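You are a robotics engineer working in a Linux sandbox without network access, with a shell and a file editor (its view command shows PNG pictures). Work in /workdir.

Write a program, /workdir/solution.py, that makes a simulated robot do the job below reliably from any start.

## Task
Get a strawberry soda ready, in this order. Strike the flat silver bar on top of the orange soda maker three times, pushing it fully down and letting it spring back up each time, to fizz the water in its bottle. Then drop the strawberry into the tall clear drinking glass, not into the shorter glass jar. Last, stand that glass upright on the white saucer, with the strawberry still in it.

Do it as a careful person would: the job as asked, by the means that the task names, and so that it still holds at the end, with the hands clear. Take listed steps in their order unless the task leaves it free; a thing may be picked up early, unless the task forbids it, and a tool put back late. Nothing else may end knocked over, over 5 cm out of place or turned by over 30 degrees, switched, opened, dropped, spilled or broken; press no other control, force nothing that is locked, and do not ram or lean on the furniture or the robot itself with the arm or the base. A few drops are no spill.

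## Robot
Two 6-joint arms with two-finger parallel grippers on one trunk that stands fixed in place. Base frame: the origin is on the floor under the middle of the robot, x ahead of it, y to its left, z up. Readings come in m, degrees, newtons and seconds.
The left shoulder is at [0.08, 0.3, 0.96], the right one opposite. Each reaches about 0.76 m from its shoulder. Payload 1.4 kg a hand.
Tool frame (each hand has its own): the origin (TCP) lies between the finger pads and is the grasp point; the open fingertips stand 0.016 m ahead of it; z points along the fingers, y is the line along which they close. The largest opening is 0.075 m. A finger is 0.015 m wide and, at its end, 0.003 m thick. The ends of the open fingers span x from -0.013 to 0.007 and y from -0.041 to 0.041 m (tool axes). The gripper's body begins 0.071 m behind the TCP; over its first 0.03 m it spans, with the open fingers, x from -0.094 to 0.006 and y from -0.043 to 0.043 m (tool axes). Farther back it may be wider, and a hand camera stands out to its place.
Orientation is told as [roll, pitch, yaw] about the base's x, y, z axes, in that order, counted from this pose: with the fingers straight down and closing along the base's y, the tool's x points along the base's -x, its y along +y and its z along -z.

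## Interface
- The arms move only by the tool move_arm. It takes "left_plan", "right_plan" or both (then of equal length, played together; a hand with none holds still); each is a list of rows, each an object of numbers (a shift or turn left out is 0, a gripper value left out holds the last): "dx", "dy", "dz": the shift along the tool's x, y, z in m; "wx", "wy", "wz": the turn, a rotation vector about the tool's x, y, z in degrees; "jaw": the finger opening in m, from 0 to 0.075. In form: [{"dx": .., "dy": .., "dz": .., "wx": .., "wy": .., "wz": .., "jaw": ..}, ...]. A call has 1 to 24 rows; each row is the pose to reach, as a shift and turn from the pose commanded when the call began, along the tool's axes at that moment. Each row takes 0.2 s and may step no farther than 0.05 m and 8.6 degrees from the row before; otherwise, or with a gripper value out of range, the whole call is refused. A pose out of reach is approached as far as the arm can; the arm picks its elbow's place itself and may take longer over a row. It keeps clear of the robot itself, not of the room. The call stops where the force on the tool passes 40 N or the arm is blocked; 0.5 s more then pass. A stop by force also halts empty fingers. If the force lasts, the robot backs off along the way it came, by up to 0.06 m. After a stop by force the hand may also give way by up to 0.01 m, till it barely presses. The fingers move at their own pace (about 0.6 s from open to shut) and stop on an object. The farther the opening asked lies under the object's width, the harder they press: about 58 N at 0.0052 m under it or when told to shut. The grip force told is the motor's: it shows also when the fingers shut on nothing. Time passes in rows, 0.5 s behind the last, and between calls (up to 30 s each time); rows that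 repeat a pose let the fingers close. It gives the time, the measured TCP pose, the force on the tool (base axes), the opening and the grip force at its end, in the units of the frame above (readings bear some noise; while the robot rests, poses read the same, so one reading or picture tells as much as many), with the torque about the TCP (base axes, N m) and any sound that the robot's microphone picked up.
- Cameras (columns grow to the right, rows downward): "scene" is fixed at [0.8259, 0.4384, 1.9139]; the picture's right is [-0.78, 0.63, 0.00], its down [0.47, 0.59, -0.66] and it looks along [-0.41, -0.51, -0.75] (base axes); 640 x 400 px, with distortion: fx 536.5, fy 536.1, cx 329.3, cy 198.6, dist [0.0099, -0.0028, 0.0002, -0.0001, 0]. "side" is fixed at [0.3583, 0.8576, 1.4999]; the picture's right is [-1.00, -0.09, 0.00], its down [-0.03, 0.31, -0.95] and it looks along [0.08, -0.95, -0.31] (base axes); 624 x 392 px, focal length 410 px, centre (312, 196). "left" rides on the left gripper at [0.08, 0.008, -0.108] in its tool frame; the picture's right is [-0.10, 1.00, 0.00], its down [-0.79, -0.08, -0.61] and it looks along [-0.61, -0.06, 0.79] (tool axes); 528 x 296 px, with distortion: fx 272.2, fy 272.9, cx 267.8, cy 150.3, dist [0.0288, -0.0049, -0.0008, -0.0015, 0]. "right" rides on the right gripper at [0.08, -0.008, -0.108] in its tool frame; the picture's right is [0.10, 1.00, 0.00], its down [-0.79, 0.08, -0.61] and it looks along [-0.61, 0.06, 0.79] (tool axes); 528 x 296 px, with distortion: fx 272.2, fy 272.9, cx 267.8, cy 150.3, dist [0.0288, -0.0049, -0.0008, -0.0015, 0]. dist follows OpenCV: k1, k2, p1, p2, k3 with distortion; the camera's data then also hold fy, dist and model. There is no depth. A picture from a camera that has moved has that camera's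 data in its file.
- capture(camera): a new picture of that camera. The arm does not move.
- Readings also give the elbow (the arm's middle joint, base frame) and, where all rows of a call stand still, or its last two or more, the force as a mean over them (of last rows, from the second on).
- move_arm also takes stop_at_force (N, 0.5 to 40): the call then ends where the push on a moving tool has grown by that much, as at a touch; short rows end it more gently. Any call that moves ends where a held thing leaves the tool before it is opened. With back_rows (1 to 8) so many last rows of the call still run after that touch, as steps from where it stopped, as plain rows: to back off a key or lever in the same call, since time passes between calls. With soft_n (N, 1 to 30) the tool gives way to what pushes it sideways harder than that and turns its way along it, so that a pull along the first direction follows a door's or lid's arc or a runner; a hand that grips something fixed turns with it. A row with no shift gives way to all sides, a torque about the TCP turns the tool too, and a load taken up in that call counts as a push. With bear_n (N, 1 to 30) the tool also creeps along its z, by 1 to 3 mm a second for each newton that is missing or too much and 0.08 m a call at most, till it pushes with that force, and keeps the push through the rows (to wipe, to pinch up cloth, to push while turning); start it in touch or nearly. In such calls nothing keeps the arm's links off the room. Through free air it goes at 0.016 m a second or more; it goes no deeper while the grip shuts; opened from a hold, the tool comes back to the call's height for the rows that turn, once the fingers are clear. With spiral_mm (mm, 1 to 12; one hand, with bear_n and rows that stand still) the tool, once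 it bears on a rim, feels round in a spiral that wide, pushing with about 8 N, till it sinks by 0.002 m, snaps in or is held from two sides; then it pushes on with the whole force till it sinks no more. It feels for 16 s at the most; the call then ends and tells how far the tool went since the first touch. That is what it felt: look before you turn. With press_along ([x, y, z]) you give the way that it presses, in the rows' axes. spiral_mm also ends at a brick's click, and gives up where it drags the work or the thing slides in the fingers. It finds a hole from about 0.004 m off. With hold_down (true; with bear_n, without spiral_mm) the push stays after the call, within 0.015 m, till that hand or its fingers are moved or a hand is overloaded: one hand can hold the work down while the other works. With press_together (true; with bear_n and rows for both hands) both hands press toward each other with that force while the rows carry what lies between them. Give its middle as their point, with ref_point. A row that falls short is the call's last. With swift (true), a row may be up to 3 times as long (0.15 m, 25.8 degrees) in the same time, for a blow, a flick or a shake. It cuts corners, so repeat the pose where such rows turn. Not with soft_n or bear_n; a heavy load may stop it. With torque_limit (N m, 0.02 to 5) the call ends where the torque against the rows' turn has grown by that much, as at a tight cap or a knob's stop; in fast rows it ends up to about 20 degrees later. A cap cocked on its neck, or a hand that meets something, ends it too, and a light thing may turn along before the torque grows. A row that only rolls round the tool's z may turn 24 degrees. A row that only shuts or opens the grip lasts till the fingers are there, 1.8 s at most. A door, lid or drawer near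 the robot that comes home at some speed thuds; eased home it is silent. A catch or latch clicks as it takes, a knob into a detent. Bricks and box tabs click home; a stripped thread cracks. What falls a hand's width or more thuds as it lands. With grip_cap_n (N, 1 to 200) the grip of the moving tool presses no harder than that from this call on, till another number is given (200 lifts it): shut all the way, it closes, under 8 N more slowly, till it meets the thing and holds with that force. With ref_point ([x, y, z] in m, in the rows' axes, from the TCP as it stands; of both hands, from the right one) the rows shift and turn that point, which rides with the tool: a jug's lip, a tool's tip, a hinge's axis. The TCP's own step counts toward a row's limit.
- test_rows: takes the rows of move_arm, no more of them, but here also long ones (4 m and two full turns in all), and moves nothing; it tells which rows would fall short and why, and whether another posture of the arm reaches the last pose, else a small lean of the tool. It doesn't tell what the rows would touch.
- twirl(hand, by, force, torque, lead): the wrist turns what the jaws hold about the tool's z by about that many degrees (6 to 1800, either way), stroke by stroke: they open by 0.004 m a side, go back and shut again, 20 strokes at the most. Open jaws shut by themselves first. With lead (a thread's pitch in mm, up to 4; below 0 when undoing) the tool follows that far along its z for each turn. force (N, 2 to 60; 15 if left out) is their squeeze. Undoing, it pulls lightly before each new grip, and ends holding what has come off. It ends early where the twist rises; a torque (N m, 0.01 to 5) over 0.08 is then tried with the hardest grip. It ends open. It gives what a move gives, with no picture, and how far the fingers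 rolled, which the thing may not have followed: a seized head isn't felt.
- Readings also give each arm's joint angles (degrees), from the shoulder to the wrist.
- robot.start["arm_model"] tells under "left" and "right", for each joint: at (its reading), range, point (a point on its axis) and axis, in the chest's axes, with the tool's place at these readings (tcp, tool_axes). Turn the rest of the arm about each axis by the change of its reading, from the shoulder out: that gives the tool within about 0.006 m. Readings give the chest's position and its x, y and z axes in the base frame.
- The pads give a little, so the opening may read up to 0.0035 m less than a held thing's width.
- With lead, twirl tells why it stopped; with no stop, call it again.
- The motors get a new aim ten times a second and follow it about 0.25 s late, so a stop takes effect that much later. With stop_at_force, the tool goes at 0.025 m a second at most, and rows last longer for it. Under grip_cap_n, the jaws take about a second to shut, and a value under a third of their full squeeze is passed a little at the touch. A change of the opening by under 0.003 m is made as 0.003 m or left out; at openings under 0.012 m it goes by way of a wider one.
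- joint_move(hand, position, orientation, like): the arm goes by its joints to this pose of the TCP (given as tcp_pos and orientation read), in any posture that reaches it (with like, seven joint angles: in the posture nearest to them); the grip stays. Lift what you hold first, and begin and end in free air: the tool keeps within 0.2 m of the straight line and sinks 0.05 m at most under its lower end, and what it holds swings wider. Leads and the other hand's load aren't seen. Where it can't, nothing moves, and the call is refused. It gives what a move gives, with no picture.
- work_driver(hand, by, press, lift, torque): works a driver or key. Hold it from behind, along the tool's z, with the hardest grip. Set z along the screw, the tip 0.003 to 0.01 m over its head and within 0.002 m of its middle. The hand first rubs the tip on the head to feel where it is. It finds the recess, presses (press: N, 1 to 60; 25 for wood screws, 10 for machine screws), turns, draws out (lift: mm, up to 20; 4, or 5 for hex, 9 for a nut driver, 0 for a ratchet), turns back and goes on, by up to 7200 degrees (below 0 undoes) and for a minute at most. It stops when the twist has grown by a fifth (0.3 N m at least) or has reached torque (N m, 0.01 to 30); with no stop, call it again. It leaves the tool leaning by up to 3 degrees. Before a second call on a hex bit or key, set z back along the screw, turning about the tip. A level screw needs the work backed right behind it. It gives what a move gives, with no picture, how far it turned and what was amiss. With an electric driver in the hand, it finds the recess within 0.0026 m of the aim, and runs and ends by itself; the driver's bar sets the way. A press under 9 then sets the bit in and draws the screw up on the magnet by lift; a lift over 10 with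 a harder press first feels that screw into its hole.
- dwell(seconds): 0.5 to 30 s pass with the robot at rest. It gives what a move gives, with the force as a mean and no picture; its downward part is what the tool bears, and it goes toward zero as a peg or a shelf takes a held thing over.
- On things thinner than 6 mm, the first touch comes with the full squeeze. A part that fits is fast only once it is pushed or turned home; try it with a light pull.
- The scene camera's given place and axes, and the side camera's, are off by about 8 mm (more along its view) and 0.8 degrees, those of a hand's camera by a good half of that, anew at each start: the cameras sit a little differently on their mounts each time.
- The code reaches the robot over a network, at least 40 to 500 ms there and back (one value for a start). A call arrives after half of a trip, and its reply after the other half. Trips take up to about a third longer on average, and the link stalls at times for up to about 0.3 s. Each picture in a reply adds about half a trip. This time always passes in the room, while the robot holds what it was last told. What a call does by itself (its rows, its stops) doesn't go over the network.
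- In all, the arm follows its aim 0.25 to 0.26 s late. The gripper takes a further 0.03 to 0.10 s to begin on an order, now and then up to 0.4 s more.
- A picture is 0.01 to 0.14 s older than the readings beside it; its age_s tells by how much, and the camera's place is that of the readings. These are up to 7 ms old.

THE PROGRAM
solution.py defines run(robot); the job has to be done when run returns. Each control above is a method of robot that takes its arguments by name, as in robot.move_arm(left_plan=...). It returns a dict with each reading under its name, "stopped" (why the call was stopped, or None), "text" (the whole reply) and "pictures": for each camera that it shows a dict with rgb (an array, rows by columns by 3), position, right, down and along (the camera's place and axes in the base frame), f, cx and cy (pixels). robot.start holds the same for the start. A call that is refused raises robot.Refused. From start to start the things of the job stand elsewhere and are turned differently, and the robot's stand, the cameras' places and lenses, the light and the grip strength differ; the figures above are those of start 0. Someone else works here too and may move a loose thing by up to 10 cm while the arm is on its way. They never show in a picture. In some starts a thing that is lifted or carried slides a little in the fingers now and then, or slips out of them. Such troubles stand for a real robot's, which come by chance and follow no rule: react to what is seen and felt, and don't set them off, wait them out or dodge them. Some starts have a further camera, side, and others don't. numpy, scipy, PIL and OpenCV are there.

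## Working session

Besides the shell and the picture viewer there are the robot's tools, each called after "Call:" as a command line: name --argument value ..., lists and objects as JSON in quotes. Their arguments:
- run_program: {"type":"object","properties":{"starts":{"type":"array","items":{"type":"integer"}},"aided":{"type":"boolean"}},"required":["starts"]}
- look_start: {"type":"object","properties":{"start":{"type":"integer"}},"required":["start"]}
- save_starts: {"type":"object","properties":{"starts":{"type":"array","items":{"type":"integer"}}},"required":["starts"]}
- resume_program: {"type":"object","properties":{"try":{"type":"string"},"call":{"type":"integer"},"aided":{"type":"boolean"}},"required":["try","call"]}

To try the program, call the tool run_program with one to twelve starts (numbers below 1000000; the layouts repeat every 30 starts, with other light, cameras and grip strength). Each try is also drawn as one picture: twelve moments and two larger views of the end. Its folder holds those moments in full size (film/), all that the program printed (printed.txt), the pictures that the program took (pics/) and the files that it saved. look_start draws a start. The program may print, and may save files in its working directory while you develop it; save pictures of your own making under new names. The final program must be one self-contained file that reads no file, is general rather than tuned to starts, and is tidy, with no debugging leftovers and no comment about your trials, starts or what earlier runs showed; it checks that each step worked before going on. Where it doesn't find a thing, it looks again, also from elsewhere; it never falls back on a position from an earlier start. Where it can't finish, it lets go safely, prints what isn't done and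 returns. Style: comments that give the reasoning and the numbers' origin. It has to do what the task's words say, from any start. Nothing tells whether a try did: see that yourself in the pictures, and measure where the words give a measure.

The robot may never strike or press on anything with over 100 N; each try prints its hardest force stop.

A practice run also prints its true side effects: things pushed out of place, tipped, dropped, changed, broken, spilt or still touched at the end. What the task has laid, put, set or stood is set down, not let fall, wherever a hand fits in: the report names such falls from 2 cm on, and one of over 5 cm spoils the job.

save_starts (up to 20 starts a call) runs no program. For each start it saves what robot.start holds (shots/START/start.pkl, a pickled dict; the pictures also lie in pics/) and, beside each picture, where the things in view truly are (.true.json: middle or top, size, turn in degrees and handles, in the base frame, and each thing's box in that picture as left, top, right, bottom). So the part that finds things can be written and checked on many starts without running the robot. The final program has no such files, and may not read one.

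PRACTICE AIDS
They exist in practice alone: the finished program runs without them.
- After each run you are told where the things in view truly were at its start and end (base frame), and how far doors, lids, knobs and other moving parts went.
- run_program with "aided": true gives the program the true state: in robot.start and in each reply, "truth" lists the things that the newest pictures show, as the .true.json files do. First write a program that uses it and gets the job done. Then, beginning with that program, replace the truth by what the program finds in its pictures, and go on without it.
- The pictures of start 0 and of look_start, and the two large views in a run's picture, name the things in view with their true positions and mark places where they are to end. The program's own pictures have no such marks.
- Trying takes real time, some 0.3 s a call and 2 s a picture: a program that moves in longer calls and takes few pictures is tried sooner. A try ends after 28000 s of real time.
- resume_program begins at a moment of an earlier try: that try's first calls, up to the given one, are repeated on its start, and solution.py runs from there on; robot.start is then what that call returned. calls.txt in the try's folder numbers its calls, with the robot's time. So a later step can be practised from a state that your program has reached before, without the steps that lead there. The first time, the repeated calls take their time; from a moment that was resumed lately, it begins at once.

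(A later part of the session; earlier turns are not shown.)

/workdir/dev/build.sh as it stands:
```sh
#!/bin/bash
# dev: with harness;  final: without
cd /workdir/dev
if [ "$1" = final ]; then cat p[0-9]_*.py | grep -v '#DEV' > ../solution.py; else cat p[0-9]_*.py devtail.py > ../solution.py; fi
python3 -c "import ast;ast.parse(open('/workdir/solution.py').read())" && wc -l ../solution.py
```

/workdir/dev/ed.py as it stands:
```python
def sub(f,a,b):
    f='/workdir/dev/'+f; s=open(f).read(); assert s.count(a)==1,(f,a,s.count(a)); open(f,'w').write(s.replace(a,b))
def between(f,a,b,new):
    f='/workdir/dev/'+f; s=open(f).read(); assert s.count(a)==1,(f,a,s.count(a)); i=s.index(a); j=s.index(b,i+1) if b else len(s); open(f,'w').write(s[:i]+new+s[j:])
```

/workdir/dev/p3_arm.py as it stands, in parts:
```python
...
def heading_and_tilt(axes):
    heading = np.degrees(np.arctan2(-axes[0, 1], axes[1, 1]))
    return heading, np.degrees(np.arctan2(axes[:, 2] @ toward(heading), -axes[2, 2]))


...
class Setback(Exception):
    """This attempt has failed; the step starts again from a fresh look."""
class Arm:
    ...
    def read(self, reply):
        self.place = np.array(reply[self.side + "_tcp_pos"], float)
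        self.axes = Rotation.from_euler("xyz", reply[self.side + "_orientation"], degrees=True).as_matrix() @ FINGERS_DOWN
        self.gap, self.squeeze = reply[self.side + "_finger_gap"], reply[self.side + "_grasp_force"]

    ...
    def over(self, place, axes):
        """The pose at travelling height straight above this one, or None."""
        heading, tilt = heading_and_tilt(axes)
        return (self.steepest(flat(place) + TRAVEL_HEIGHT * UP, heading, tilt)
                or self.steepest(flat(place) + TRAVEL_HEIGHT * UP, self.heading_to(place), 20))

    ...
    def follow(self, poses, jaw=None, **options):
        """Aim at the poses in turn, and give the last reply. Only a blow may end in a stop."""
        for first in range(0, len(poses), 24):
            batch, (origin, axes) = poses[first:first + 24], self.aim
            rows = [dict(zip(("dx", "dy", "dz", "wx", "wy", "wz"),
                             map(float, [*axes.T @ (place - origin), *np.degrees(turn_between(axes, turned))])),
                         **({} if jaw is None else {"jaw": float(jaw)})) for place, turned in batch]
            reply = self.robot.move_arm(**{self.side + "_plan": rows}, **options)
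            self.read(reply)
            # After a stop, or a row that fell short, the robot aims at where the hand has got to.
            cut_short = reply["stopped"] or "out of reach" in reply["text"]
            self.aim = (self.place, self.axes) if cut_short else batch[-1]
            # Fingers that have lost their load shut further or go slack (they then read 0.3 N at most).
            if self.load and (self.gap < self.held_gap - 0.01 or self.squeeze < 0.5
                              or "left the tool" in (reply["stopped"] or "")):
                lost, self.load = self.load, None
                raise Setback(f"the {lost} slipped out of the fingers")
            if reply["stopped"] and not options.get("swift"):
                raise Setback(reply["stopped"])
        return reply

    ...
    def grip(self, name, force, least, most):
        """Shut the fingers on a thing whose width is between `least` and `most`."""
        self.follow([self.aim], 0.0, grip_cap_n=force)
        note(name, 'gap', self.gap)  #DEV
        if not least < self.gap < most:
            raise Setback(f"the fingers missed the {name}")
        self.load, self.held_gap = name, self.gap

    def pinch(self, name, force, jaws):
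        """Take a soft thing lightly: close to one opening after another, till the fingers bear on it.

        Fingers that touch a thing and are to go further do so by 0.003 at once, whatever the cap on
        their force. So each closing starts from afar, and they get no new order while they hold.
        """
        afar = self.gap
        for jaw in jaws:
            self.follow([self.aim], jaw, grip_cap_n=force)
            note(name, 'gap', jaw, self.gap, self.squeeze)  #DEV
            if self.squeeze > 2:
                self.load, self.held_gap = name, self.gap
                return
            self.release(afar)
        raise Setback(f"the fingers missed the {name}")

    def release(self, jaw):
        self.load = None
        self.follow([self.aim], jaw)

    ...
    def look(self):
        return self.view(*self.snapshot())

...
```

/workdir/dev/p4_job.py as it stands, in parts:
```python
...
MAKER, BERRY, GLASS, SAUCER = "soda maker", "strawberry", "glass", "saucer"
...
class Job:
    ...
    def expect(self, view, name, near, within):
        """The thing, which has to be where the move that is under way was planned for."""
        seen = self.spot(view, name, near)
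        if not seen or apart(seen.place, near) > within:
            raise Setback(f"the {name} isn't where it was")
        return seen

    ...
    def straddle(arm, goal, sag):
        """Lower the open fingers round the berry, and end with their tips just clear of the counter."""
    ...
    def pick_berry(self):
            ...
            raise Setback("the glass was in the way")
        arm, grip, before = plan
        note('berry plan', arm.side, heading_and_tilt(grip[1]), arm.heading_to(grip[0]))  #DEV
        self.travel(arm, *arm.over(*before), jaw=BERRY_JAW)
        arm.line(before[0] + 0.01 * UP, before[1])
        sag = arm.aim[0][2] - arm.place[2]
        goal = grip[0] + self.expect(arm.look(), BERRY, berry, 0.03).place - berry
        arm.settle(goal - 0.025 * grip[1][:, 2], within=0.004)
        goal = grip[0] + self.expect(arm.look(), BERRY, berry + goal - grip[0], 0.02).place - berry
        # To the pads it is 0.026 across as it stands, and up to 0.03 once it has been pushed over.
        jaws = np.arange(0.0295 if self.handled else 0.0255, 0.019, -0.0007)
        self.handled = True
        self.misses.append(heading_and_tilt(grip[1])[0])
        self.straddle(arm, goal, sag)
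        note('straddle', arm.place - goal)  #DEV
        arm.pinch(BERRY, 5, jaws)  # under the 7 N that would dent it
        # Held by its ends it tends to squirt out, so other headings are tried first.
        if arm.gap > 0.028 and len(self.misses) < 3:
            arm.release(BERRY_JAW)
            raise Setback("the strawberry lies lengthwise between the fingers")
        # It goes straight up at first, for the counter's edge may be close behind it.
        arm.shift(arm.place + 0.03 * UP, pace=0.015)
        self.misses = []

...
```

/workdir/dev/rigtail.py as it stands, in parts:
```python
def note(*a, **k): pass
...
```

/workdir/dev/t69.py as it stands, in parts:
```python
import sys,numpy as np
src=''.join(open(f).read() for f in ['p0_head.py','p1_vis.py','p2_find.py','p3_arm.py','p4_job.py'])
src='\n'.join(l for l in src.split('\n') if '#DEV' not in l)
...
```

```bash
cd /workdir/dev && cat > /tmp/e12.py <<'EOF'
import sys; sys.path.insert(0, '/workdir/dev')
from ed import sub
s = open('p3_arm.py').read()
a = s[s.index('    def pinch('):s.index('    def release(')]
sub('p3_arm.py', a, '''    def pinch(self, name, force, least, most):
        """Take a soft thing lightly, whose width is between `least` and `most`.

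        The fingers move by 0.003 or not at all, whatever the cap on their force. When they rest on a
        thing with 0.001 yet to go, such a step crushes it. So they are aimed less than that under the
        width that it may still have, each closing starts from afar, and a hold gets no new order.
        """
        afar = self.gap
        for attempt in range(20):
            with contextlib.suppress(Setback):  # a grip this light may be reported as lost while it holds
                self.follow([self.aim], most - 0.0008, grip_cap_n=force)
            note(name, 'gap', most - 0.0008, self.gap, self.squeeze)  #DEV
            if self.squeeze > 2:
                self.load, self.held_gap = name, self.gap
                return
            most = min(most, self.gap + 0.0003 * self.squeeze)  # thing and pads give 0.0003 for each N
            self.release(afar - 0.001 * (attempt % 3))          # the next steps then end elsewhere
            if most < least:
                break
        raise Setback(f"the fingers missed the {name}")

''')
sub('p3_arm.py', '''            if self.load and (self.gap < self.held_gap - 0.01 or self.squeeze < 0.5
                              or "left the tool" in (reply["stopped"] or "")):
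''', '''            if self.load and (self.gap < self.held_gap - 0.01 or self.squeeze < 0.5):
''')
s = open('p4_job.py').read()
a = s[s.index('        goal = grip[0] + self.expect(arm.look(), BERRY, berry + goal - grip[0], 0.02)'):s.index('        # Held by its ends')]
sub('p4_job.py', a, '''        self.misses.append(heading_and_tilt(grip[1])[0])
        # Two good looks from this close agree within 0.006; more means that one of them has misjudged it.
        goal = grip[0] + self.expect(arm.look(), BERRY, berry + goal - grip[0], 0.008).place - berry
        # To the pads it is 0.0263 across as it stands, and up to 0.0305 once it has been pushed over.
        widest, self.handled = 0.0305 if self.handled else 0.0263, True
        self.straddle(arm, goal, sag)
        note('straddle', arm.place - goal)  #DEV
        arm.pinch(BERRY, 5, 0.02, widest)  # 5 N is under the 7 N that would dent it
''')
EOF
python3 /tmp/e12.py && ./build.sh && sed -n 355,380p p4_job.py
```

```text
1395 ../solution.py
        note('berry plan', arm.side, heading_and_tilt(grip[1]), arm.heading_to(grip[0]))  #DEV
        self.travel(arm, *arm.over(*before), jaw=BERRY_JAW)
        arm.line(before[0] + 0.01 * UP, before[1])
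        sag = arm.aim[0][2] - arm.place[2]
        goal = grip[0] + self.expect(arm.look(), BERRY, berry, 0.03).place - berry
        arm.settle(goal - 0.025 * grip[1][:, 2], within=0.004)
        self.misses.append(heading_and_tilt(grip[1])[0])
        # Two good looks from this close agree within 0.006; more means that one of them has misjudged it.
        goal = grip[0] + self.expect(arm.look(), BERRY, berry + goal - grip[0], 0.008).place - berry
        # To the pads it is 0.0263 across as it stands, and up to 0.0305 once it has been pushed over.
        widest, self.handled = 0.0305 if self.handled else 0.0263, True
        self.straddle(arm, goal, sag)
        note('straddle', arm.place - goal)  #DEV
        arm.pinch(BERRY, 5, 0.02, widest)  # 5 N is under the 7 N that would dent it
        # Held by its ends it tends to squirt out, so other headings are tried first.
        if arm.gap > 0.028 and len(self.misses) < 3:
            arm.release(BERRY_JAW)
            raise Setback("the strawberry lies lengthwise between the fingers")
        # It goes straight up at first, for the counter's edge may be close behind it.
        arm.shift(arm.place + 0.03 * UP, pace=0.015)
        self.misses = []

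    def lay_berry(self, arm, spots):
        """Lay the berry on the first of these spots that the hand gets at."""
        for spot in spots:
            plan = self.plan_berry_grip([arm], spot)
```

Call:
run_program --starts '[38,52,70,50,36,41,43,66,71,73,74,75]' --aided true

```text
start 38: the program ran to its end; ended at 278 s after 218 calls; force stops 0; side effects: berry broken; picture: runs/095_start38/film.png
truly, at the start (base frame, m): soda maker lever middle [0.766, 0.17, 1.245], turned to -0.0 degrees (shut 0.0, open 8.0); strawberry middle [0.449, 0.058, 0.905], turned 106.0 degrees; water glass middle [0.548, -0.074, 0.945], turned -32.0 degrees; saucer middle [0.564, 0.209, 0.902], turned 97.0 degrees; berry bowl middle [0.53, -0.55, 0.916], turned 90.0 degrees; utensil drawer middle [0.6, 0.4, 0.748], slid to 0.0 (shut 0.0, open 0.359); spoon drawer middle [0.601, -0.185, 0.748], slid to 0.0 (shut 0.0, open 0.359); scrub brush middle [0.51, 0.59, 0.925], turned 90.0 degrees; ice maker water jug middle [0.709, -0.306, 0.995], turned -90.0 degrees; ice bin middle [0.71, -0.194, 0.965], turned -90.0 degrees
truly, at the end (base frame, m): soda maker lever middle [0.766, 0.17, 1.245], turned to -0.0 degrees (shut 0.0, open 8.0); strawberry middle [0.584, 0.208, 0.92], turned 132.0 degrees; water glass middle [0.568, 0.206, 0.95], turned 8.0 degrees; saucer middle [0.564, 0.209, 0.902], turned 97.0 degrees; scrub brush middle [0.51, 0.59, 0.925], turned 90.0 degrees; berry bowl middle [0.53, -0.55, 0.916], turned 90.0 degrees; ice maker button middle [0.676, -0.31, 1.15], slid to -0.0 (shut 0.0, open 0.004)
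truly, parts that move: soda maker lever turns from 0 (shut) to 8 (open) degrees: -0 at the start, -0 to 1.8 on the way, -0 at the end; utensil drawer slides from 0 (shut) to 359 (open) mm: 0 at the start, 0 to 0 on the way, 0 at the end; spoon drawer slides from 0 (shut) to 359 (open) mm: 0 at the start, 0 to 0 on the way, 0 at the end; water filter tap turns from 0 (shut) to 90 (open) degrees: -0 at the start, -0 to -0 on the way, -0 at the end; soda maker seal slides from 0 (shut) to 8 (open) mm: -0 at the start, -0 to 1.7 on the way, -0 at the end; ice maker button slides from 0 (shut) to 4 (open) mm: -0 at the start, -0 to -0 on the way, -0 at the end
cpu 45

start 52: the program ran to its end; ended at 208 s after 165 calls; force stops 0; side effects: none; picture: runs/095_start52/film.png
truly, at the start (base frame, m): soda maker lever middle [0.716, 0.02, 1.245], turned to -0.0 degrees (shut 0.0, open 8.0); strawberry middle [0.5, -0.026, 0.905], turned -40.0 degrees; water glass middle [0.388, -0.132, 0.945], turned 135.0 degrees; saucer middle [0.518, 0.106, 0.902], turned -1.0 degrees; scrub brush middle [0.46, 0.44, 0.925], turned 90.0 degrees; utensil drawer middle [0.55, 0.25, 0.748], slid to 0.0 (shut 0.0, open 0.359); spoon drawer middle [0.551, -0.335, 0.748], slid to 0.0 (shut 0.0, open 0.359); ice bin middle [0.66, -0.344, 0.965], turned -90.0 degrees; ice maker water jug middle [0.659, -0.456, 0.995], turned -90.0 degrees; filtered water jug middle [0.715, 0.3, 0.964], turned -90.0 degrees; gravity water filter middle [0.73, 0.3, 0.989], turned -90.0 degrees; berry bowl middle [0.48, -0.7, 0.916], turned 90.0 degrees; wrap drawer middle [0.545, 0.25, 0.518], slid to 0.0 (shut 0.0, open 0.359)
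truly, at the end (base frame, m): soda maker lever middle [0.716, 0.018, 1.245], turned to -0.0 degrees (shut 0.0, open 8.0); strawberry middle [0.533, 0.114, 0.921], turned 11.0 degrees; water glass middle [0.522, 0.104, 0.95], turned 165.0 degrees; saucer middle [0.518, 0.106, 0.902], turned -1.0 degrees; berry bowl middle [0.48, -0.7, 0.916], turned 90.0 degrees; ice maker water jug middle [0.659, -0.456, 0.995], turned -90.0 degrees
truly, parts that move: soda maker lever turns from 0 (shut) to 8 (open) degrees: -0 at the start, -0 to 7.3 on the way, -0 at the end; utensil drawer slides from 0 (shut) to 359 (open) mm: 0 at the start, 0 to 0 on the way, 0 at the end; spoon drawer slides from 0 (shut) to 359 (open) mm: 0 at the start, 0 to 0 on the way, 0 at the end; wrap drawer slides from 0 (shut) to 359 (open) mm: 0 at the start, 0 to 0 on the way, 0 at the end; water filter tap turns from 0 (shut) to 90 (open) degrees: -0 at the start, -0 to -0 on the way, -0 at the end; yogurt maker button slides from 0 (shut) to 4 (open) mm: -0 at the start, -0 to -0 on the way, -0 at the end; soda maker seal slides from 0 (shut) to 8 (open) mm: -0 at the start, -0 to 6.8 on the way, -0 at the end; ice maker button slides from 0 (shut) to 4 (open) mm: -0 at the start, -0 to -0 on the way, -0 at the end
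cpu 45

start 70: the program ran to its end; ended at 239 s after 165 calls; force stops 0; side effects: none; picture: runs/095_start70/film.png
truly, at the start (base frame, m): soda maker lever middle [0.716, 0.22, 1.245], turned to -0.0 degrees (shut 0.0, open 8.0); strawberry middle [0.371, 0.15, 0.905], turned 76.0 degrees; water glass middle [0.522, 0.05, 0.945], turned -39.0 degrees; saucer middle [0.491, 0.352, 0.902], turned -166.0 degrees; berry bowl middle [0.48, -0.5, 0.916], turned 90.0 degrees; utensil drawer middle [0.55, 0.45, 0.748], slid to 0.0 (shut 0.0, open 0.359); spoon drawer middle [0.551, -0.135, 0.748], slid to 0.0 (shut 0.0, open 0.359); ice maker water jug middle [0.659, -0.256, 0.995], turned -90.0 degrees; scrub brush middle [0.46, 0.64, 0.925], turned 90.0 degrees; soda maker bottle middle [0.68, 0.22, 1.012], turned -90.0 degrees; ice bin middle [0.66, -0.144, 0.965], turned -90.0 degrees; ice maker button middle [0.626, -0.26, 1.15], slid to -0.0 (shut 0.0, open 0.004)
truly, at the end (base frame, m): soda maker lever middle [0.716, 0.22, 1.245], turned to -0.0 degrees (shut 0.0, open 8.0); strawberry middle [0.512, 0.35, 0.921], turned 107.0 degrees; water glass middle [0.496, 0.351, 0.95], turned -5.0 degrees; saucer middle [0.491, 0.352, 0.902], turned -166.0 degrees; berry bowl middle [0.48, -0.5, 0.916], turned 90.0 degrees; scrub brush middle [0.46, 0.64, 0.925], turned 90.0 degrees; ice maker button middle [0.626, -0.26, 1.15], slid to -0.0 (shut 0.0, open 0.004); brown egg middle [0.505, -0.731, 0.922], turned 90.0 degrees; blender speed dial middle [0.657, -0.58, 0.975], turned to 0.0 degrees (shut 0.0, open 120.0)
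truly, parts that move: soda maker lever turns from 0 (shut) to 8 (open) degrees: -0 at the start, -0 to 7.3 on the way, -0 at the end; utensil drawer slides from 0 (shut) to 359 (open) mm: 0 at the start, 0 to 0 on the way, 0 at the end; spoon drawer slides from 0 (shut) to 359 (open) mm: 0 at the start, 0 to 0 on the way, 0 at the end; ice maker button slides from 0 (shut) to 4 (open) mm: -0 at the start, -0 to -0 on the way, -0 at the end; soda maker seal slides from 0 (shut) to 8 (open) mm: -0 at the start, -0 to 6.8 on the way, -0 at the end; blender speed dial turns from 0 (shut) to 120 (open) degrees: 0 at the start, 0 to 0 on the way, 0 at the end; water filter tap turns from 0 (shut) to 90 (open) degrees: -0 at the start, -0 to -0 on the way, -0 at the end; yogurt maker button slides from 0 (shut) to 4 (open) mm: -0 at the start, -0 to -0 on the way, -0 at the end
cpu 41

start 50: the program ran to its end; ended at 215 s after 170 calls; force stops 0; side effects: none; picture: runs/095_start50/film.png
truly, at the start (base frame, m): soda maker lever middle [0.666, -0.03, 1.245], turned to -0.0 degrees (shut 0.0, open 8.0); strawberry middle [0.437, -0.009, 0.905], turned 101.0 degrees; water glass middle [0.431, -0.117, 0.945], turned 21.0 degrees; saucer middle [0.397, 0.204, 0.902], turned 101.0 degrees; scrub brush middle [0.41, 0.39, 0.925], turned 90.0 degrees; yogurt jar middle [0.48, 0.53, 0.933], turned -90.0 degrees; ice maker button middle [0.576, -0.51, 1.15], slid to -0.0 (shut 0.0, open 0.004); utensil drawer middle [0.5, 0.2, 0.748], slid to 0.0 (shut 0.0, open 0.359); berry bowl middle [0.43, -0.75, 0.916], turned 90.0 degrees; filtered water jug middle [0.665, 0.25, 0.964], turned -90.0 degrees; ice maker water jug middle [0.609, -0.506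, 0.995], turned -90.0 degrees; gravity water filter middle [0.68, 0.25, 0.989], turned -90.0 degrees; water filter crock middle [0.68, 0.25, 1.143], turned -90.0 degrees; spoon drawer middle [0.501, -0.385, 0.748], slid to 0.0 (shut 0.0, open 0.359); ice bin middle [0.61, -0.394, 0.965], turned -90.0 degrees; yogurt starter cup middle [0.45, 0.69, 0.92], turned 90.0 degrees
truly, at the end (base frame, m): soda maker lever middle [0.666, -0.03, 1.245], turned to -0.0 degrees (shut 0.0, open 8.0); strawberry middle [0.414, 0.2, 0.92], turned 160.0 degrees; water glass middle [0.4, 0.199, 0.95], turned 53.0 degrees; saucer middle [0.397, 0.204, 0.902], turned 101.0 degrees; scrub brush middle [0.41, 0.39, 0.925], turned 90.0 degrees; yogurt jar middle [0.48, 0.53, 0.933], turned -90.0 degrees; ice maker button middle [0.576, -0.51, 1.15], slid to -0.0 (shut 0.0, open 0.004); yogurt starter cup middle [0.45, 0.69, 0.92], turned 90.0 degrees; yogurt maker button middle [0.588, 0.48, 0.934], slid to -0.0 (shut 0.0, open 0.004); ice maker water jug middle [0.609, -0.506, 0.995], turned -90.0 degrees; ice bin middle [0.61, -0.394, 0.965], turned -90.0 degrees; berry bowl middle [0.43, -0.75, 0.916], turned 90.0 degrees; yogurt maker lid middle [0.677, 0.53, 1.025], turned to -0.0 degrees (shut 0.0, open 100.0); spoon drawer middle [0.501, -0.385, 0.748], slid to 0.0 (shut 0.0, open 0.359)
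truly, parts that move: soda maker lever turns from 0 (shut) to 8 (open) degrees: -0 at the start, -0 to 7.3 on the way, -0 at the end; ice maker button slides from 0 (shut) to 4 (open) mm: -0 at the start, -0 to -0 on the way, -0 at the end; utensil drawer slides from 0 (shut) to 359 (open) mm: 0 at the start, 0 to 0 on the way, 0 at the end; spoon drawer slides from 0 (shut) to 359 (open) mm: 0 at the start, 0 to 0 on the way, 0 at the end; yogurt maker lid turns from 0 (shut) to 100 (open) degrees: -0 at the start, -0 to -0 on the way, -0 at the end; yogurt maker button slides from 0 (shut) to 4 (open) mm: -0 at the start, -0 to -0 on the way, -0 at the end; soda maker seal slides from 0 (shut) to 8 (open) mm: -0 at the start, -0 to 6.8 on the way, -0 at the end; water filter tap turns from 0 (shut) to 90 (open) degrees: -0 at the start, -0 to -0 on the way, -0 at the end
cpu 45

start 36: the program ran to its end; ended at 151 s after 87 calls; force stops 1, the hardest at 40 N; side effects: fizz bottle tipped; berry on the floor; fizzer was pushed out of place; fizz bottle was pushed out of place; fizzer is still touched; fizzer lever is still touched; picture: runs/095_start36/film.png
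truly, at the start (base frame, m): soda maker lever middle [0.766, 0.22, 1.245], turned to -0.0 degrees (shut 0.0, open 8.0); strawberry middle [0.459, 0.263, 0.905], turned 101.0 degrees; water glass middle [0.55, 0.098, 0.945], turned -168.0 degrees; saucer middle [0.492, 0.396, 0.902], turned -27.0 degrees; berry bowl middle [0.53, -0.5, 0.916], turned 90.0 degrees; spoon drawer middle [0.601, -0.135, 0.748], slid to 0.0 (shut 0.0, open 0.359); utensil drawer middle [0.6, 0.45, 0.748], slid to 0.0 (shut 0.0, open 0.359); scrub brush middle [0.51, 0.64, 0.925], turned 90.0 degrees; ice maker water jug middle [0.709, -0.256, 0.995], turned -90.0 degrees; soda maker bottle middle [0.73, 0.22, 1.012], turned -90.0 degrees; ice bin middle [0.71, -0.144, 0.965], turned -90.0 degrees
truly, at the end (base frame, m): soda maker lever middle [0.487, 0.253, 1.262], turned to -0.0 degrees (shut 0.0, open 8.0); strawberry middle [0.269, 0.25, 0.015], turned 134.0 degrees; water glass middle [0.55, 0.098, 0.945], turned -168.0 degrees; saucer middle [0.492, 0.396, 0.902], turned -27.0 degrees; soda maker seal middle [0.401, 0.253, 1.19], slid to -0.0 (shut 0.0, open 0.008); soda maker middle [0.4, 0.253, 1.093], turned -90.0 degrees; soda maker bottle middle [0.354, 0.251, 1.077], turned -88.0 degrees; berry bowl middle [0.53, -0.5, 0.916], turned 90.0 degrees; water filter tap middle [0.73, 0.467, 1.068], turned to -0.0 degrees (shut 0.0, open 90.0)
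truly, parts that move: soda maker lever turns from 0 (shut) to 8 (open) degrees: -0 at the start, -0 to 2 on the way, -0 at the end; spoon drawer slides from 0 (shut) to 359 (open) mm: 0 at the start, 0 to 0 on the way, 0 at the end; utensil drawer slides from 0 (shut) to 359 (open) mm: 0 at the start, 0 to 0 on the way, 0 at the end; soda maker seal slides from 0 (shut) to 8 (open) mm: -0 at the start, -0 to 1.9 on the way, -0 at the end; ice maker button slides from 0 (shut) to 4 (open) mm: -0 at the start, -0 to -0 on the way, -0 at the end; water filter tap turns from 0 (shut) to 90 (open) degrees: -0 at the start, -0 to -0 on the way, -0 at the end
Not done: drop the strawberry into the glass; stand the glass on the saucer (stopped in row 7 (left hand): the arm was blocked (hand on something outside); the commanded pose is now the measured one).
The hands aren't clear (stopped in row 7 (left hand): the arm was blocked (hand on something outside); the commanded pose is now the measured one).
cpu 36

start 41: the program ran to its end; ended at 252 s after 185 calls; force stops 0; side effects: none; picture: runs/095_start41/film.png
truly, at the start (base frame, m): soda maker lever middle [0.716, 0.02, 1.245], turned to -0.0 degrees (shut 0.0, open 8.0); strawberry middle [0.471, 0.039, 0.905], turned 8.0 degrees; water glass middle [0.495, -0.141, 0.945], turned 120.0 degrees; saucer middle [0.424, 0.22, 0.902], turned 73.0 degrees; scrub brush middle [0.46, 0.44, 0.925], turned 90.0 degrees; spoon drawer middle [0.551, -0.335, 0.748], slid to 0.0 (shut 0.0, open 0.359); utensil drawer middle [0.55, 0.25, 0.748], slid to 0.0 (shut 0.0, open 0.359); yogurt jar middle [0.53, 0.58, 0.933], turned -90.0 degrees; ice bin middle [0.66, -0.344, 0.965], turned -90.0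 degrees; ice maker water jug middle [0.659, -0.456, 0.995], turned -90.0 degrees; yogurt maker button middle [0.638, 0.53, 0.934], slid to -0.0 (shut 0.0, open 0.004); filtered water jug middle [0.715, 0.3, 0.964], turned -90.0 degrees; gravity water filter middle [0.73, 0.3, 0.989], turned -90.0 degrees; wrap drawer middle [0.545, 0.25, 0.518], slid to 0.0 (shut 0.0, open 0.359)
truly, at the end (base frame, m): soda maker lever middle [0.716, 0.02, 1.245], turned to -0.0 degrees (shut 0.0, open 8.0); strawberry middle [0.429, 0.215, 0.919], turned 16.0 degrees; water glass middle [0.428, 0.215, 0.95], turned 146.0 degrees; saucer middle [0.424, 0.22, 0.902], turned 73.0 degrees; scrub brush middle [0.46, 0.44, 0.925], turned 90.0 degrees; yogurt jar middle [0.53, 0.58, 0.933], turned -90.0 degrees; berry bowl middle [0.48, -0.7, 0.916], turned 90.0 degrees; yogurt maker button middle [0.638, 0.53, 0.934], slid to -0.0 (shut 0.0, open 0.004); ice maker water jug middle [0.659, -0.456, 0.995], turned -90.0 degrees; yogurt starter cup middle [0.5, 0.74, 0.92], turned 90.0 degrees
truly, parts that move: soda maker lever turns from 0 (shut) to 8 (open) degrees: -0 at the start, -0 to 7.3 on the way, -0 at the end; spoon drawer slides from 0 (shut) to 359 (open) mm: 0 at the start, 0 to 0 on the way, 0 at the end; utensil drawer slides from 0 (shut) to 359 (open) mm: 0 at the start, 0 to 0 on the way, 0 at the end; yogurt maker button slides from 0 (shut) to 4 (open) mm: -0 at the start, -0 to -0 on the way, -0 at the end; wrap drawer slides from 0 (shut) to 359 (open) mm: 0 at the start, 0 to 0 on the way, 0 at the end; water filter tap turns from 0 (shut) to 90 (open) degrees: -0 at the start, -0 to -0 on the way, -0 at the end; soda maker seal slides from 0 (shut) to 8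 (open) mm: -0 at the start, -0 to 6.8 on the way, -0 at the end; ice maker button slides from 0 (shut) to 4 (open) mm: -0 at the start, -0 to -0 on the way, -0 at the end
cpu 46

start 43: the program ran to its end; ended at 197 s after 152 calls; force stops 0; side effects: none; picture: runs/095_start43/film.png
truly, at the start (base frame, m): soda maker lever middle [0.666, -0.03, 1.245], turned to -0.0 degrees (shut 0.0, open 8.0); strawberry middle [0.322, 0.092, 0.905], turned 113.0 degrees; water glass middle [0.441, -0.123, 0.945], turned -104.0 degrees; saucer middle [0.398, 0.234, 0.902], turned 93.0 degrees; scrub brush middle [0.41, 0.39, 0.925], turned 90.0 degrees; yogurt jar middle [0.48, 0.53, 0.933], turned -90.0 degrees; water filter tap middle [0.63, 0.217, 1.068], turned to -0.0 degrees (shut 0.0, open 90.0); yogurt maker button middle [0.588, 0.48, 0.934], slid to -0.0 (shut 0.0, open 0.004); utensil drawer middle [0.5, 0.2, 0.748], slid to 0.0 (shut 0.0, open 0.359); ice maker button middle [0.576, -0.51, 1.15], slid to -0.0 (shut 0.0, open 0.004); berry bowl middle [0.43, -0.75, 0.916], turned 90.0 degrees; filtered water jug middle [0.665, 0.25, 0.964], turned -90.0 degrees; gravity water filter middle [0.68, 0.25, 0.989], turned -90.0 degrees; ice maker water jug middle [0.609, -0.506, 0.995], turned -90.0 degrees; water filter crock middle [0.68, 0.25, 1.143], turned -90.0 degrees; spoon drawer middle [0.501, -0.385, 0.748], slid to 0.0 (shut 0.0, open 0.359)
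truly, at the end (base frame, m): soda maker lever middle [0.666, -0.03, 1.245], turned to -0.0 degrees (shut 0.0, open 8.0); strawberry middle [0.416, 0.24, 0.921], turned 119.0 degrees; water glass middle [0.404, 0.231, 0.95], turned -68.0 degrees; saucer middle [0.398, 0.234, 0.902], turned 93.0 degrees; scrub brush middle [0.41, 0.39, 0.925], turned 90.0 degrees; yogurt jar middle [0.48, 0.53, 0.933], turned -90.0 degrees; ice maker button middle [0.576, -0.51, 1.15], slid to -0.0 (shut 0.0, open 0.004); yogurt starter cup middle [0.45, 0.69, 0.92], turned 90.0 degrees; yogurt maker button middle [0.588, 0.48, 0.934], slid to -0.0 (shut 0.0, open 0.004); ice maker water jug middle [0.609, -0.506, 0.995], turned -90.0 degrees; ice bin middle [0.61, -0.394, 0.965], turned -90.0 degrees; berry bowl middle [0.43, -0.75, 0.916], turned 90.0 degrees; water filter tap middle [0.63, 0.217, 1.068], turned to -0.0 degrees (shut 0.0, open 90.0); yogurt maker lid middle [0.677, 0.53, 1.025], turned to -0.0 degrees (shut 0.0, open 100.0); spoon drawer middle [0.501, -0.385, 0.748], slid to 0.0 (shut 0.0, open 0.359)
truly, parts that move: soda maker lever turns from 0 (shut) to 8 (open) degrees: -0 at the start, -0 to 7.3 on the way, -0 at the end; water filter tap turns from 0 (shut) to 90 (open) degrees: -0 at the start, -0 to -0 on the way, -0 at the end; yogurt maker button slides from 0 (shut) to 4 (open) mm: -0 at the start, -0 to -0 on the way, -0 at the end; utensil drawer slides from 0 (shut) to 359 (open) mm: 0 at the start, 0 to 0 on the way, 0 at the end; ice maker button slides from 0 (shut) to 4 (open) mm: -0 at the start, -0 to -0 on the way, -0 at the end; spoon drawer slides from 0 (shut) to 359 (open) mm: 0 at the start, 0 to 0 on the way, 0 at the end; yogurt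 maker lid turns from 0 (shut) to 100 (open) degrees: -0 at the start, -0 to -0 on the way, -0 at the end; soda maker seal slides from 0 (shut) to 8 (open) mm: -0 at the start, -0 to 6.8 on the way, -0 at the end
cpu 48

start 66: the program ran to its end; ended at 250 s after 212 calls; force stops 0; side effects: none; picture: runs/095_start66/film.png
truly, at the start (base frame, m): soda maker lever middle [0.766, 0.22, 1.245], turned to -0.0 degrees (shut 0.0, open 8.0); strawberry middle [0.459, 0.263, 0.905], turned 101.0 degrees; water glass middle [0.55, 0.098, 0.945], turned -168.0 degrees; saucer middle [0.492, 0.396, 0.902], turned -27.0 degrees; berry bowl middle [0.53, -0.5, 0.916], turned 90.0 degrees; spoon drawer middle [0.601, -0.135, 0.748], slid to 0.0 (shut 0.0, open 0.359); utensil drawer middle [0.6, 0.45, 0.748], slid to 0.0 (shut 0.0, open 0.359); scrub brush middle [0.51, 0.64, 0.925], turned 90.0 degrees; ice maker water jug middle [0.709, -0.256, 0.995], turned -90.0 degrees; soda maker bottle middle [0.73, 0.22, 1.012], turned -90.0 degrees; ice bin middle [0.71, -0.144, 0.965], turned -90.0 degrees
truly, at the end (base frame, m): soda maker lever middle [0.766, 0.22, 1.245], turned to -0.0 degrees (shut 0.0, open 8.0); strawberry middle [0.494, 0.404, 0.919], turned 108.0 degrees; water glass middle [0.491, 0.402, 0.95], turned -146.0 degrees; saucer middle [0.493, 0.396, 0.902], turned -27.0 degrees; berry bowl middle [0.53, -0.5, 0.916], turned 90.0 degrees; scrub brush middle [0.51, 0.64, 0.925], turned 90.0 degrees
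truly, parts that move: soda maker lever turns from 0 (shut) to 8 (open) degrees: -0 at the start, -0 to 1.5 on the way, -0 at the end; spoon drawer slides from 0 (shut) to 359 (open) mm: 0 at the start, 0 to 0 on the way, 0 at the end; utensil drawer slides from 0 (shut) to 359 (open) mm: 0 at the start, 0 to 0 on the way, 0 at the end; soda maker seal slides from 0 (shut) to 8 (open) mm: -0 at the start, -0 to 1.4 on the way, -0 at the end; ice maker button slides from 0 (shut) to 4 (open) mm: -0 at the start, -0 to -0 on the way, -0 at the end; water filter tap turns from 0 (shut) to 90 (open) degrees: -0 at the start, -0 to -0 on the way, -0 at the end; yogurt maker button slides from 0 (shut) to 4 (open) mm: -0 at the start, -0 to -0 on the way, -0 at the end; wrap drawer slides from 0 (shut) to 359 (open) mm: 0 at the start, 0 to 0 on the way, 0 at the end
cpu 48

start 71: the program ran to its end; ended at 221 s after 175 calls; force stops 0; side effects: none; picture: runs/095_start71/film.png
truly, at the start (base frame, m): soda maker lever middle [0.716, 0.02, 1.245], turned to -0.0 degrees (shut 0.0, open 8.0); strawberry middle [0.471, 0.039, 0.905], turned 8.0 degrees; water glass middle [0.495, -0.141, 0.945], turned 120.0 degrees; saucer middle [0.424, 0.22, 0.902], turned 73.0 degrees; scrub brush middle [0.46, 0.44, 0.925], turned 90.0 degrees; spoon drawer middle [0.551, -0.335, 0.748], slid to 0.0 (shut 0.0, open 0.359); utensil drawer middle [0.55, 0.25, 0.748], slid to 0.0 (shut 0.0, open 0.359); yogurt jar middle [0.53, 0.58, 0.933], turned -90.0 degrees; ice bin middle [0.66, -0.344, 0.965], turned -90.0 degrees; yogurt maker button middle [0.638, 0.53, 0.934], slid to -0.0 (shut 0.0, open 0.004); water filter tap middle [0.68, 0.267, 1.068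], turned to -0.0 degrees (shut 0.0, open 90.0); filtered water jug middle [0.715, 0.3, 0.964], turned -90.0 degrees; gravity water filter middle [0.73, 0.3, 0.989], turned -90.0 degrees; wrap drawer middle [0.545, 0.25, 0.518], slid to 0.0 (shut 0.0, open 0.359); ice maker button middle [0.626, -0.46, 1.15], slid to -0.0 (shut 0.0, open 0.004)
truly, at the end (base frame, m): soda maker lever middle [0.716, 0.02, 1.245], turned to -0.0 degrees (shut 0.0, open 8.0); strawberry middle [0.438, 0.226, 0.92], turned 10.0 degrees; water glass middle [0.428, 0.217, 0.95], turned 152.0 degrees; saucer middle [0.424, 0.22, 0.902], turned 73.0 degrees; scrub brush middle [0.46, 0.44, 0.925], turned 90.0 degrees; yogurt jar middle [0.53, 0.58, 0.933], turned -90.0 degrees; ice maker button middle [0.626, -0.46, 1.15], slid to -0.0 (shut 0.0, open 0.004); berry bowl middle [0.48, -0.7, 0.916], turned 90.0 degrees; yogurt maker button middle [0.638, 0.53, 0.934], slid to -0.0 (shut 0.0, open 0.004); ice maker water jug middle [0.659, -0.456, 0.995], turned -90.0 degrees; yogurt starter cup middle [0.5, 0.74, 0.92], turned 90.0 degrees
truly, parts that move: soda maker lever turns from 0 (shut) to 8 (open) degrees: -0 at the start, -0 to 7.3 on the way, -0 at the end; spoon drawer slides from 0 (shut) to 359 (open) mm: 0 at the start, 0 to 0 on the way, 0 at the end; utensil drawer slides from 0 (shut) to 359 (open) mm: 0 at the start, 0 to 0 on the way, 0 at the end; yogurt maker button slides from 0 (shut) to 4 (open) mm: -0 at the start, -0 to -0 on the way, -0 at the end; water filter tap turns from 0 (shut) to 90 (open) degrees: -0 at the start, -0 to -0 on the way, -0 at the end; wrap drawer slides from 0 (shut) to 359 (open) mm: 0 at the start, 0 to 0 on the way, 0 at the end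; ice maker button slides from 0 (shut) to 4 (open) mm: -0 at the start, -0 to -0 on the way, -0 at the end; soda maker seal slides from 0 (shut) to 8 (open) mm: -0 at the start, -0 to 6.9 on the way, -0 at the end
cpu 45

start 73: the program ran to its end; ended at 198 s after 155 calls; force stops 0; side effects: none; picture: runs/095_start73/film.png
truly, at the start (base frame, m): soda maker lever middle [0.666, -0.03, 1.245], turned to -0.0 degrees (shut 0.0, open 8.0); strawberry middle [0.322, 0.092, 0.905], turned 113.0 degrees; water glass middle [0.441, -0.123, 0.945], turned -104.0 degrees; saucer middle [0.398, 0.234, 0.902], turned 93.0 degrees; scrub brush middle [0.41, 0.39, 0.925], turned 90.0 degrees; yogurt jar middle [0.48, 0.53, 0.933], turned -90.0 degrees; water filter tap middle [0.63, 0.217, 1.068], turned to -0.0 degrees (shut 0.0, open 90.0); utensil drawer middle [0.5, 0.2, 0.748], slid to 0.0 (shut 0.0, open 0.359); ice maker button middle [0.576, -0.51, 1.15], slid to -0.0 (shut 0.0, open 0.004); berry bowl middle [0.43, -0.75, 0.916], turned 90.0 degrees; filtered water jug middle [0.665, 0.25, 0.964], turned -90.0 degrees; gravity water filter middle [0.68, 0.25, 0.989], turned -90.0 degrees; ice maker water jug middle [0.609, -0.506, 0.995], turned -90.0 degrees; water filter crock middle [0.68, 0.25, 1.143], turned -90.0 degrees; spoon drawer middle [0.501, -0.385, 0.748], slid to 0.0 (shut 0.0, open 0.359); ice bin middle [0.61, -0.394, 0.965], turned -90.0 degrees
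truly, at the end (base frame, m): soda maker lever middle [0.666, -0.03, 1.245], turned to -0.0 degrees (shut 0.0, open 8.0); strawberry middle [0.417, 0.24, 0.921], turned 118.0 degrees; water glass middle [0.404, 0.233, 0.95], turned -70.0 degrees; saucer middle [0.398, 0.234, 0.902], turned 93.0 degrees; scrub brush middle [0.41, 0.39, 0.925], turned 90.0 degrees; yogurt jar middle [0.48, 0.53, 0.933], turned -90.0 degrees; ice maker button middle [0.576, -0.51, 1.15], slid to -0.0 (shut 0.0, open 0.004); yogurt starter cup middle [0.45, 0.69, 0.92], turned 90.0 degrees; yogurt maker button middle [0.588, 0.48, 0.934], slid to -0.0 (shut 0.0, open 0.004); ice maker water jug middle [0.609, -0.506, 0.995], turned -90.0 degrees; ice bin middle [0.61, -0.394, 0.965], turned -90.0 degrees; berry bowl middle [0.43, -0.75, 0.916], turned 90.0 degrees; water filter tap middle [0.63, 0.217, 1.068], turned to -0.0 degrees (shut 0.0, open 90.0); yogurt maker lid middle [0.677, 0.53, 1.025], turned to -0.0 degrees (shut 0.0, open 100.0); spoon drawer middle [0.501, -0.385, 0.748], slid to 0.0 (shut 0.0, open 0.359)
truly, parts that move: soda maker lever turns from 0 (shut) to 8 (open) degrees: -0 at the start, -0 to 7.3 on the way, -0 at the end; water filter tap turns from 0 (shut) to 90 (open) degrees: -0 at the start, -0 to -0 on the way, -0 at the end; utensil drawer slides from 0 (shut) to 359 (open) mm: 0 at the start, 0 to 0 on the way, 0 at the end; ice maker button slides from 0 (shut) to 4 (open) mm: -0 at the start, -0 to -0 on the way, -0 at the end; spoon drawer slides from 0 (shut) to 359 (open) mm: 0 at the start, 0 to 0 on the way, 0 at the end; yogurt maker lid turns from 0 (shut) to 100 (open) degrees: -0 at the start, -0 to -0 on the way, -0 at the end; yogurt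 maker button slides from 0 (shut) to 4 (open) mm: -0 at the start, -0 to -0 on the way, -0 at the end; soda maker seal slides from 0 (shut) to 8 (open) mm: -0 at the start, -0 to 6.8 on the way, -0 at the end
cpu 47

start 74: the program ran to its end; ended at 285 s after 211 calls; force stops 0; side effects: none; picture: runs/095_start74/film.png
truly, at the start (base frame, m): soda maker lever middle [0.666, -0.03, 1.245], turned to -0.0 degrees (shut 0.0, open 8.0); strawberry middle [0.466, -0.025, 0.905], turned -170.0 degrees; water glass middle [0.379, -0.165, 0.945], turned 150.0 degrees; saucer middle [0.374, 0.179, 0.902], turned 120.0 degrees; scrub brush middle [0.41, 0.39, 0.925], turned 90.0 degrees; yogurt jar middle [0.48, 0.53, 0.933], turned -90.0 degrees; yogurt maker button middle [0.588, 0.48, 0.934], slid to -0.0 (shut 0.0, open 0.004); utensil drawer middle [0.5, 0.2, 0.748], slid to 0.0 (shut 0.0, open 0.359); ice maker button middle [0.576, -0.51, 1.15], slid to -0.0 (shut 0.0, open 0.004); berry bowl middle [0.43, -0.75, 0.916], turned 90.0 degrees; filtered water jug middle [0.665, 0.25, 0.964], turned -90.0 degrees; gravity water filter middle [0.68, 0.25, 0.989], turned -90.0 degrees; ice maker water jug middle [0.609, -0.506, 0.995], turned -90.0 degrees; water filter crock middle [0.68, 0.25, 1.143], turned -90.0 degrees; spoon drawer middle [0.501, -0.385, 0.748], slid to 0.0 (shut 0.0, open 0.359); ice bin middle [0.61, -0.394, 0.965], turned -90.0 degrees
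truly, at the end (base frame, m): soda maker lever middle [0.666, -0.03, 1.245], turned to -0.0 degrees (shut 0.0, open 8.0); strawberry middle [0.381, 0.192, 0.92], turned -152.0 degrees; water glass middle [0.375, 0.179, 0.95], turned -162.0 degrees; saucer middle [0.374, 0.179, 0.902], turned 120.0 degrees; scrub brush middle [0.41, 0.39, 0.925], turned 90.0 degrees; yogurt jar middle [0.48, 0.53, 0.933], turned -90.0 degrees; ice maker button middle [0.576, -0.51, 1.15], slid to -0.0 (shut 0.0, open 0.004); yogurt starter cup middle [0.45, 0.69, 0.92], turned 90.0 degrees; yogurt maker button middle [0.588, 0.48, 0.934], slid to -0.0 (shut 0.0, open 0.004); ice maker water jug middle [0.609, -0.506, 0.995], turned -90.0 degrees; ice bin middle [0.61, -0.394, 0.965], turned -90.0 degrees; berry bowl middle [0.43, -0.75, 0.916], turned 90.0 degrees; yogurt maker lid middle [0.677, 0.53, 1.025], turned to -0.0 degrees (shut 0.0, open 100.0); spoon drawer middle [0.501, -0.385, 0.748], slid to 0.0 (shut 0.0, open 0.359)
truly, parts that move: soda maker lever turns from 0 (shut) to 8 (open) degrees: -0 at the start, -0 to 7.3 on the way, -0 at the end; yogurt maker button slides from 0 (shut) to 4 (open) mm: -0 at the start, -0 to -0 on the way, -0 at the end; utensil drawer slides from 0 (shut) to 359 (open) mm: 0 at the start, 0 to 0 on the way, 0 at the end; ice maker button slides from 0 (shut) to 4 (open) mm: -0 at the start, -0 to -0 on the way, -0 at the end; spoon drawer slides from 0 (shut) to 359 (open) mm: 0 at the start, 0 to 0 on the way, 0 at the end; yogurt maker lid turns from 0 (shut) to 100 (open) degrees: -0 at the start, -0 to -0 on the way, -0 at the end; soda maker seal slides from 0 (shut) to 8 (open) mm: -0 at the start, -0 to 6.8 on the way, -0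 at the end; water filter tap turns from 0 (shut) to 90 (open) degrees: -0 at the start, -0 to -0 on the way, -0 at the end
cpu 48

start 75: the program ran to its end; ended at 259 s after 174 calls; force stops 0; side effects: none; picture: runs/095_start75/film.png
truly, at the start (base frame, m): soda maker lever middle [0.716, 0.02, 1.245], turned to -0.0 degrees (shut 0.0, open 8.0); strawberry middle [0.367, 0.075, 0.905], turned -79.0 degrees; water glass middle [0.509, -0.048, 0.945], turned 10.0 degrees; saucer middle [0.431, 0.209, 0.902], turned 35.0 degrees; scrub brush middle [0.46, 0.44, 0.925], turned 90.0 degrees; spoon drawer middle [0.551, -0.335, 0.748], slid to 0.0 (shut 0.0, open 0.359); utensil drawer middle [0.55, 0.25, 0.748], slid to 0.0 (shut 0.0, open 0.359); yogurt jar middle [0.53, 0.58, 0.933], turned -90.0 degrees; ice bin middle [0.66, -0.344, 0.965], turned -90.0 degrees; ice maker water jug middle [0.659, -0.456, 0.995], turned -90.0 degrees; yogurt maker button middle [0.638, 0.53, 0.934], slid to -0.0 (shut 0.0, open 0.004); water filter tap middle [0.68, 0.267, 1.068], turned to -0.0 degrees (shut 0.0, open 90.0); filtered water jug middle [0.715, 0.3, 0.964], turned -90.0 degrees; gravity water filter middle [0.73, 0.3, 0.989], turned -90.0 degrees; berry bowl middle [0.48, -0.7, 0.916], turned 90.0 degrees; wrap drawer middle [0.545, 0.25, 0.518], slid to 0.0 (shut 0.0, open 0.359)
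truly, at the end (base frame, m): soda maker lever middle [0.716, 0.02, 1.245], turned to -0.0 degrees (shut 0.0, open 8.0); strawberry middle [0.437, 0.212, 0.919], turned -58.0 degrees; water glass middle [0.435, 0.204, 0.95], turned 36.0 degrees; saucer middle [0.431, 0.209, 0.902], turned 35.0 degrees; scrub brush middle [0.46, 0.44, 0.925], turned 90.0 degrees; yogurt jar middle [0.53, 0.58, 0.933], turned -90.0 degrees; ice maker button middle [0.626, -0.46, 1.15], slid to -0.0 (shut 0.0, open 0.004); berry bowl middle [0.48, -0.7, 0.916], turned 90.0 degrees; yogurt maker button middle [0.638, 0.53, 0.934], slid to -0.0 (shut 0.0, open 0.004); ice maker water jug middle [0.659, -0.456, 0.995], turned -90.0 degrees; yogurt starter cup middle [0.5, 0.74, 0.92], turned 90.0 degrees
truly, parts that move: soda maker lever turns from 0 (shut) to 8 (open) degrees: -0 at the start, -0 to 7.3 on the way, -0 at the end; spoon drawer slides from 0 (shut) to 359 (open) mm: 0 at the start, 0 to 0 on the way, 0 at the end; utensil drawer slides from 0 (shut) to 359 (open) mm: 0 at the start, 0 to 0 on the way, 0 at the end; yogurt maker button slides from 0 (shut) to 4 (open) mm: -0 at the start, -0 to -0 on the way, -0 at the end; water filter tap turns from 0 (shut) to 90 (open) degrees: -0 at the start, -0 to -0 on the way, -0 at the end; wrap drawer slides from 0 (shut) to 359 (open) mm: 0 at the start, 0 to 0 on the way, 0 at the end; ice maker button slides from 0 (shut) to 4 (open) mm: -0 at the start, -0 to -0 on the way, -0 at the end; soda maker seal slides from 0 (shut) to 8 (open) mm: -0 at the start, -0 to 6.8 on the way, -0 at the end
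cpu 45
```

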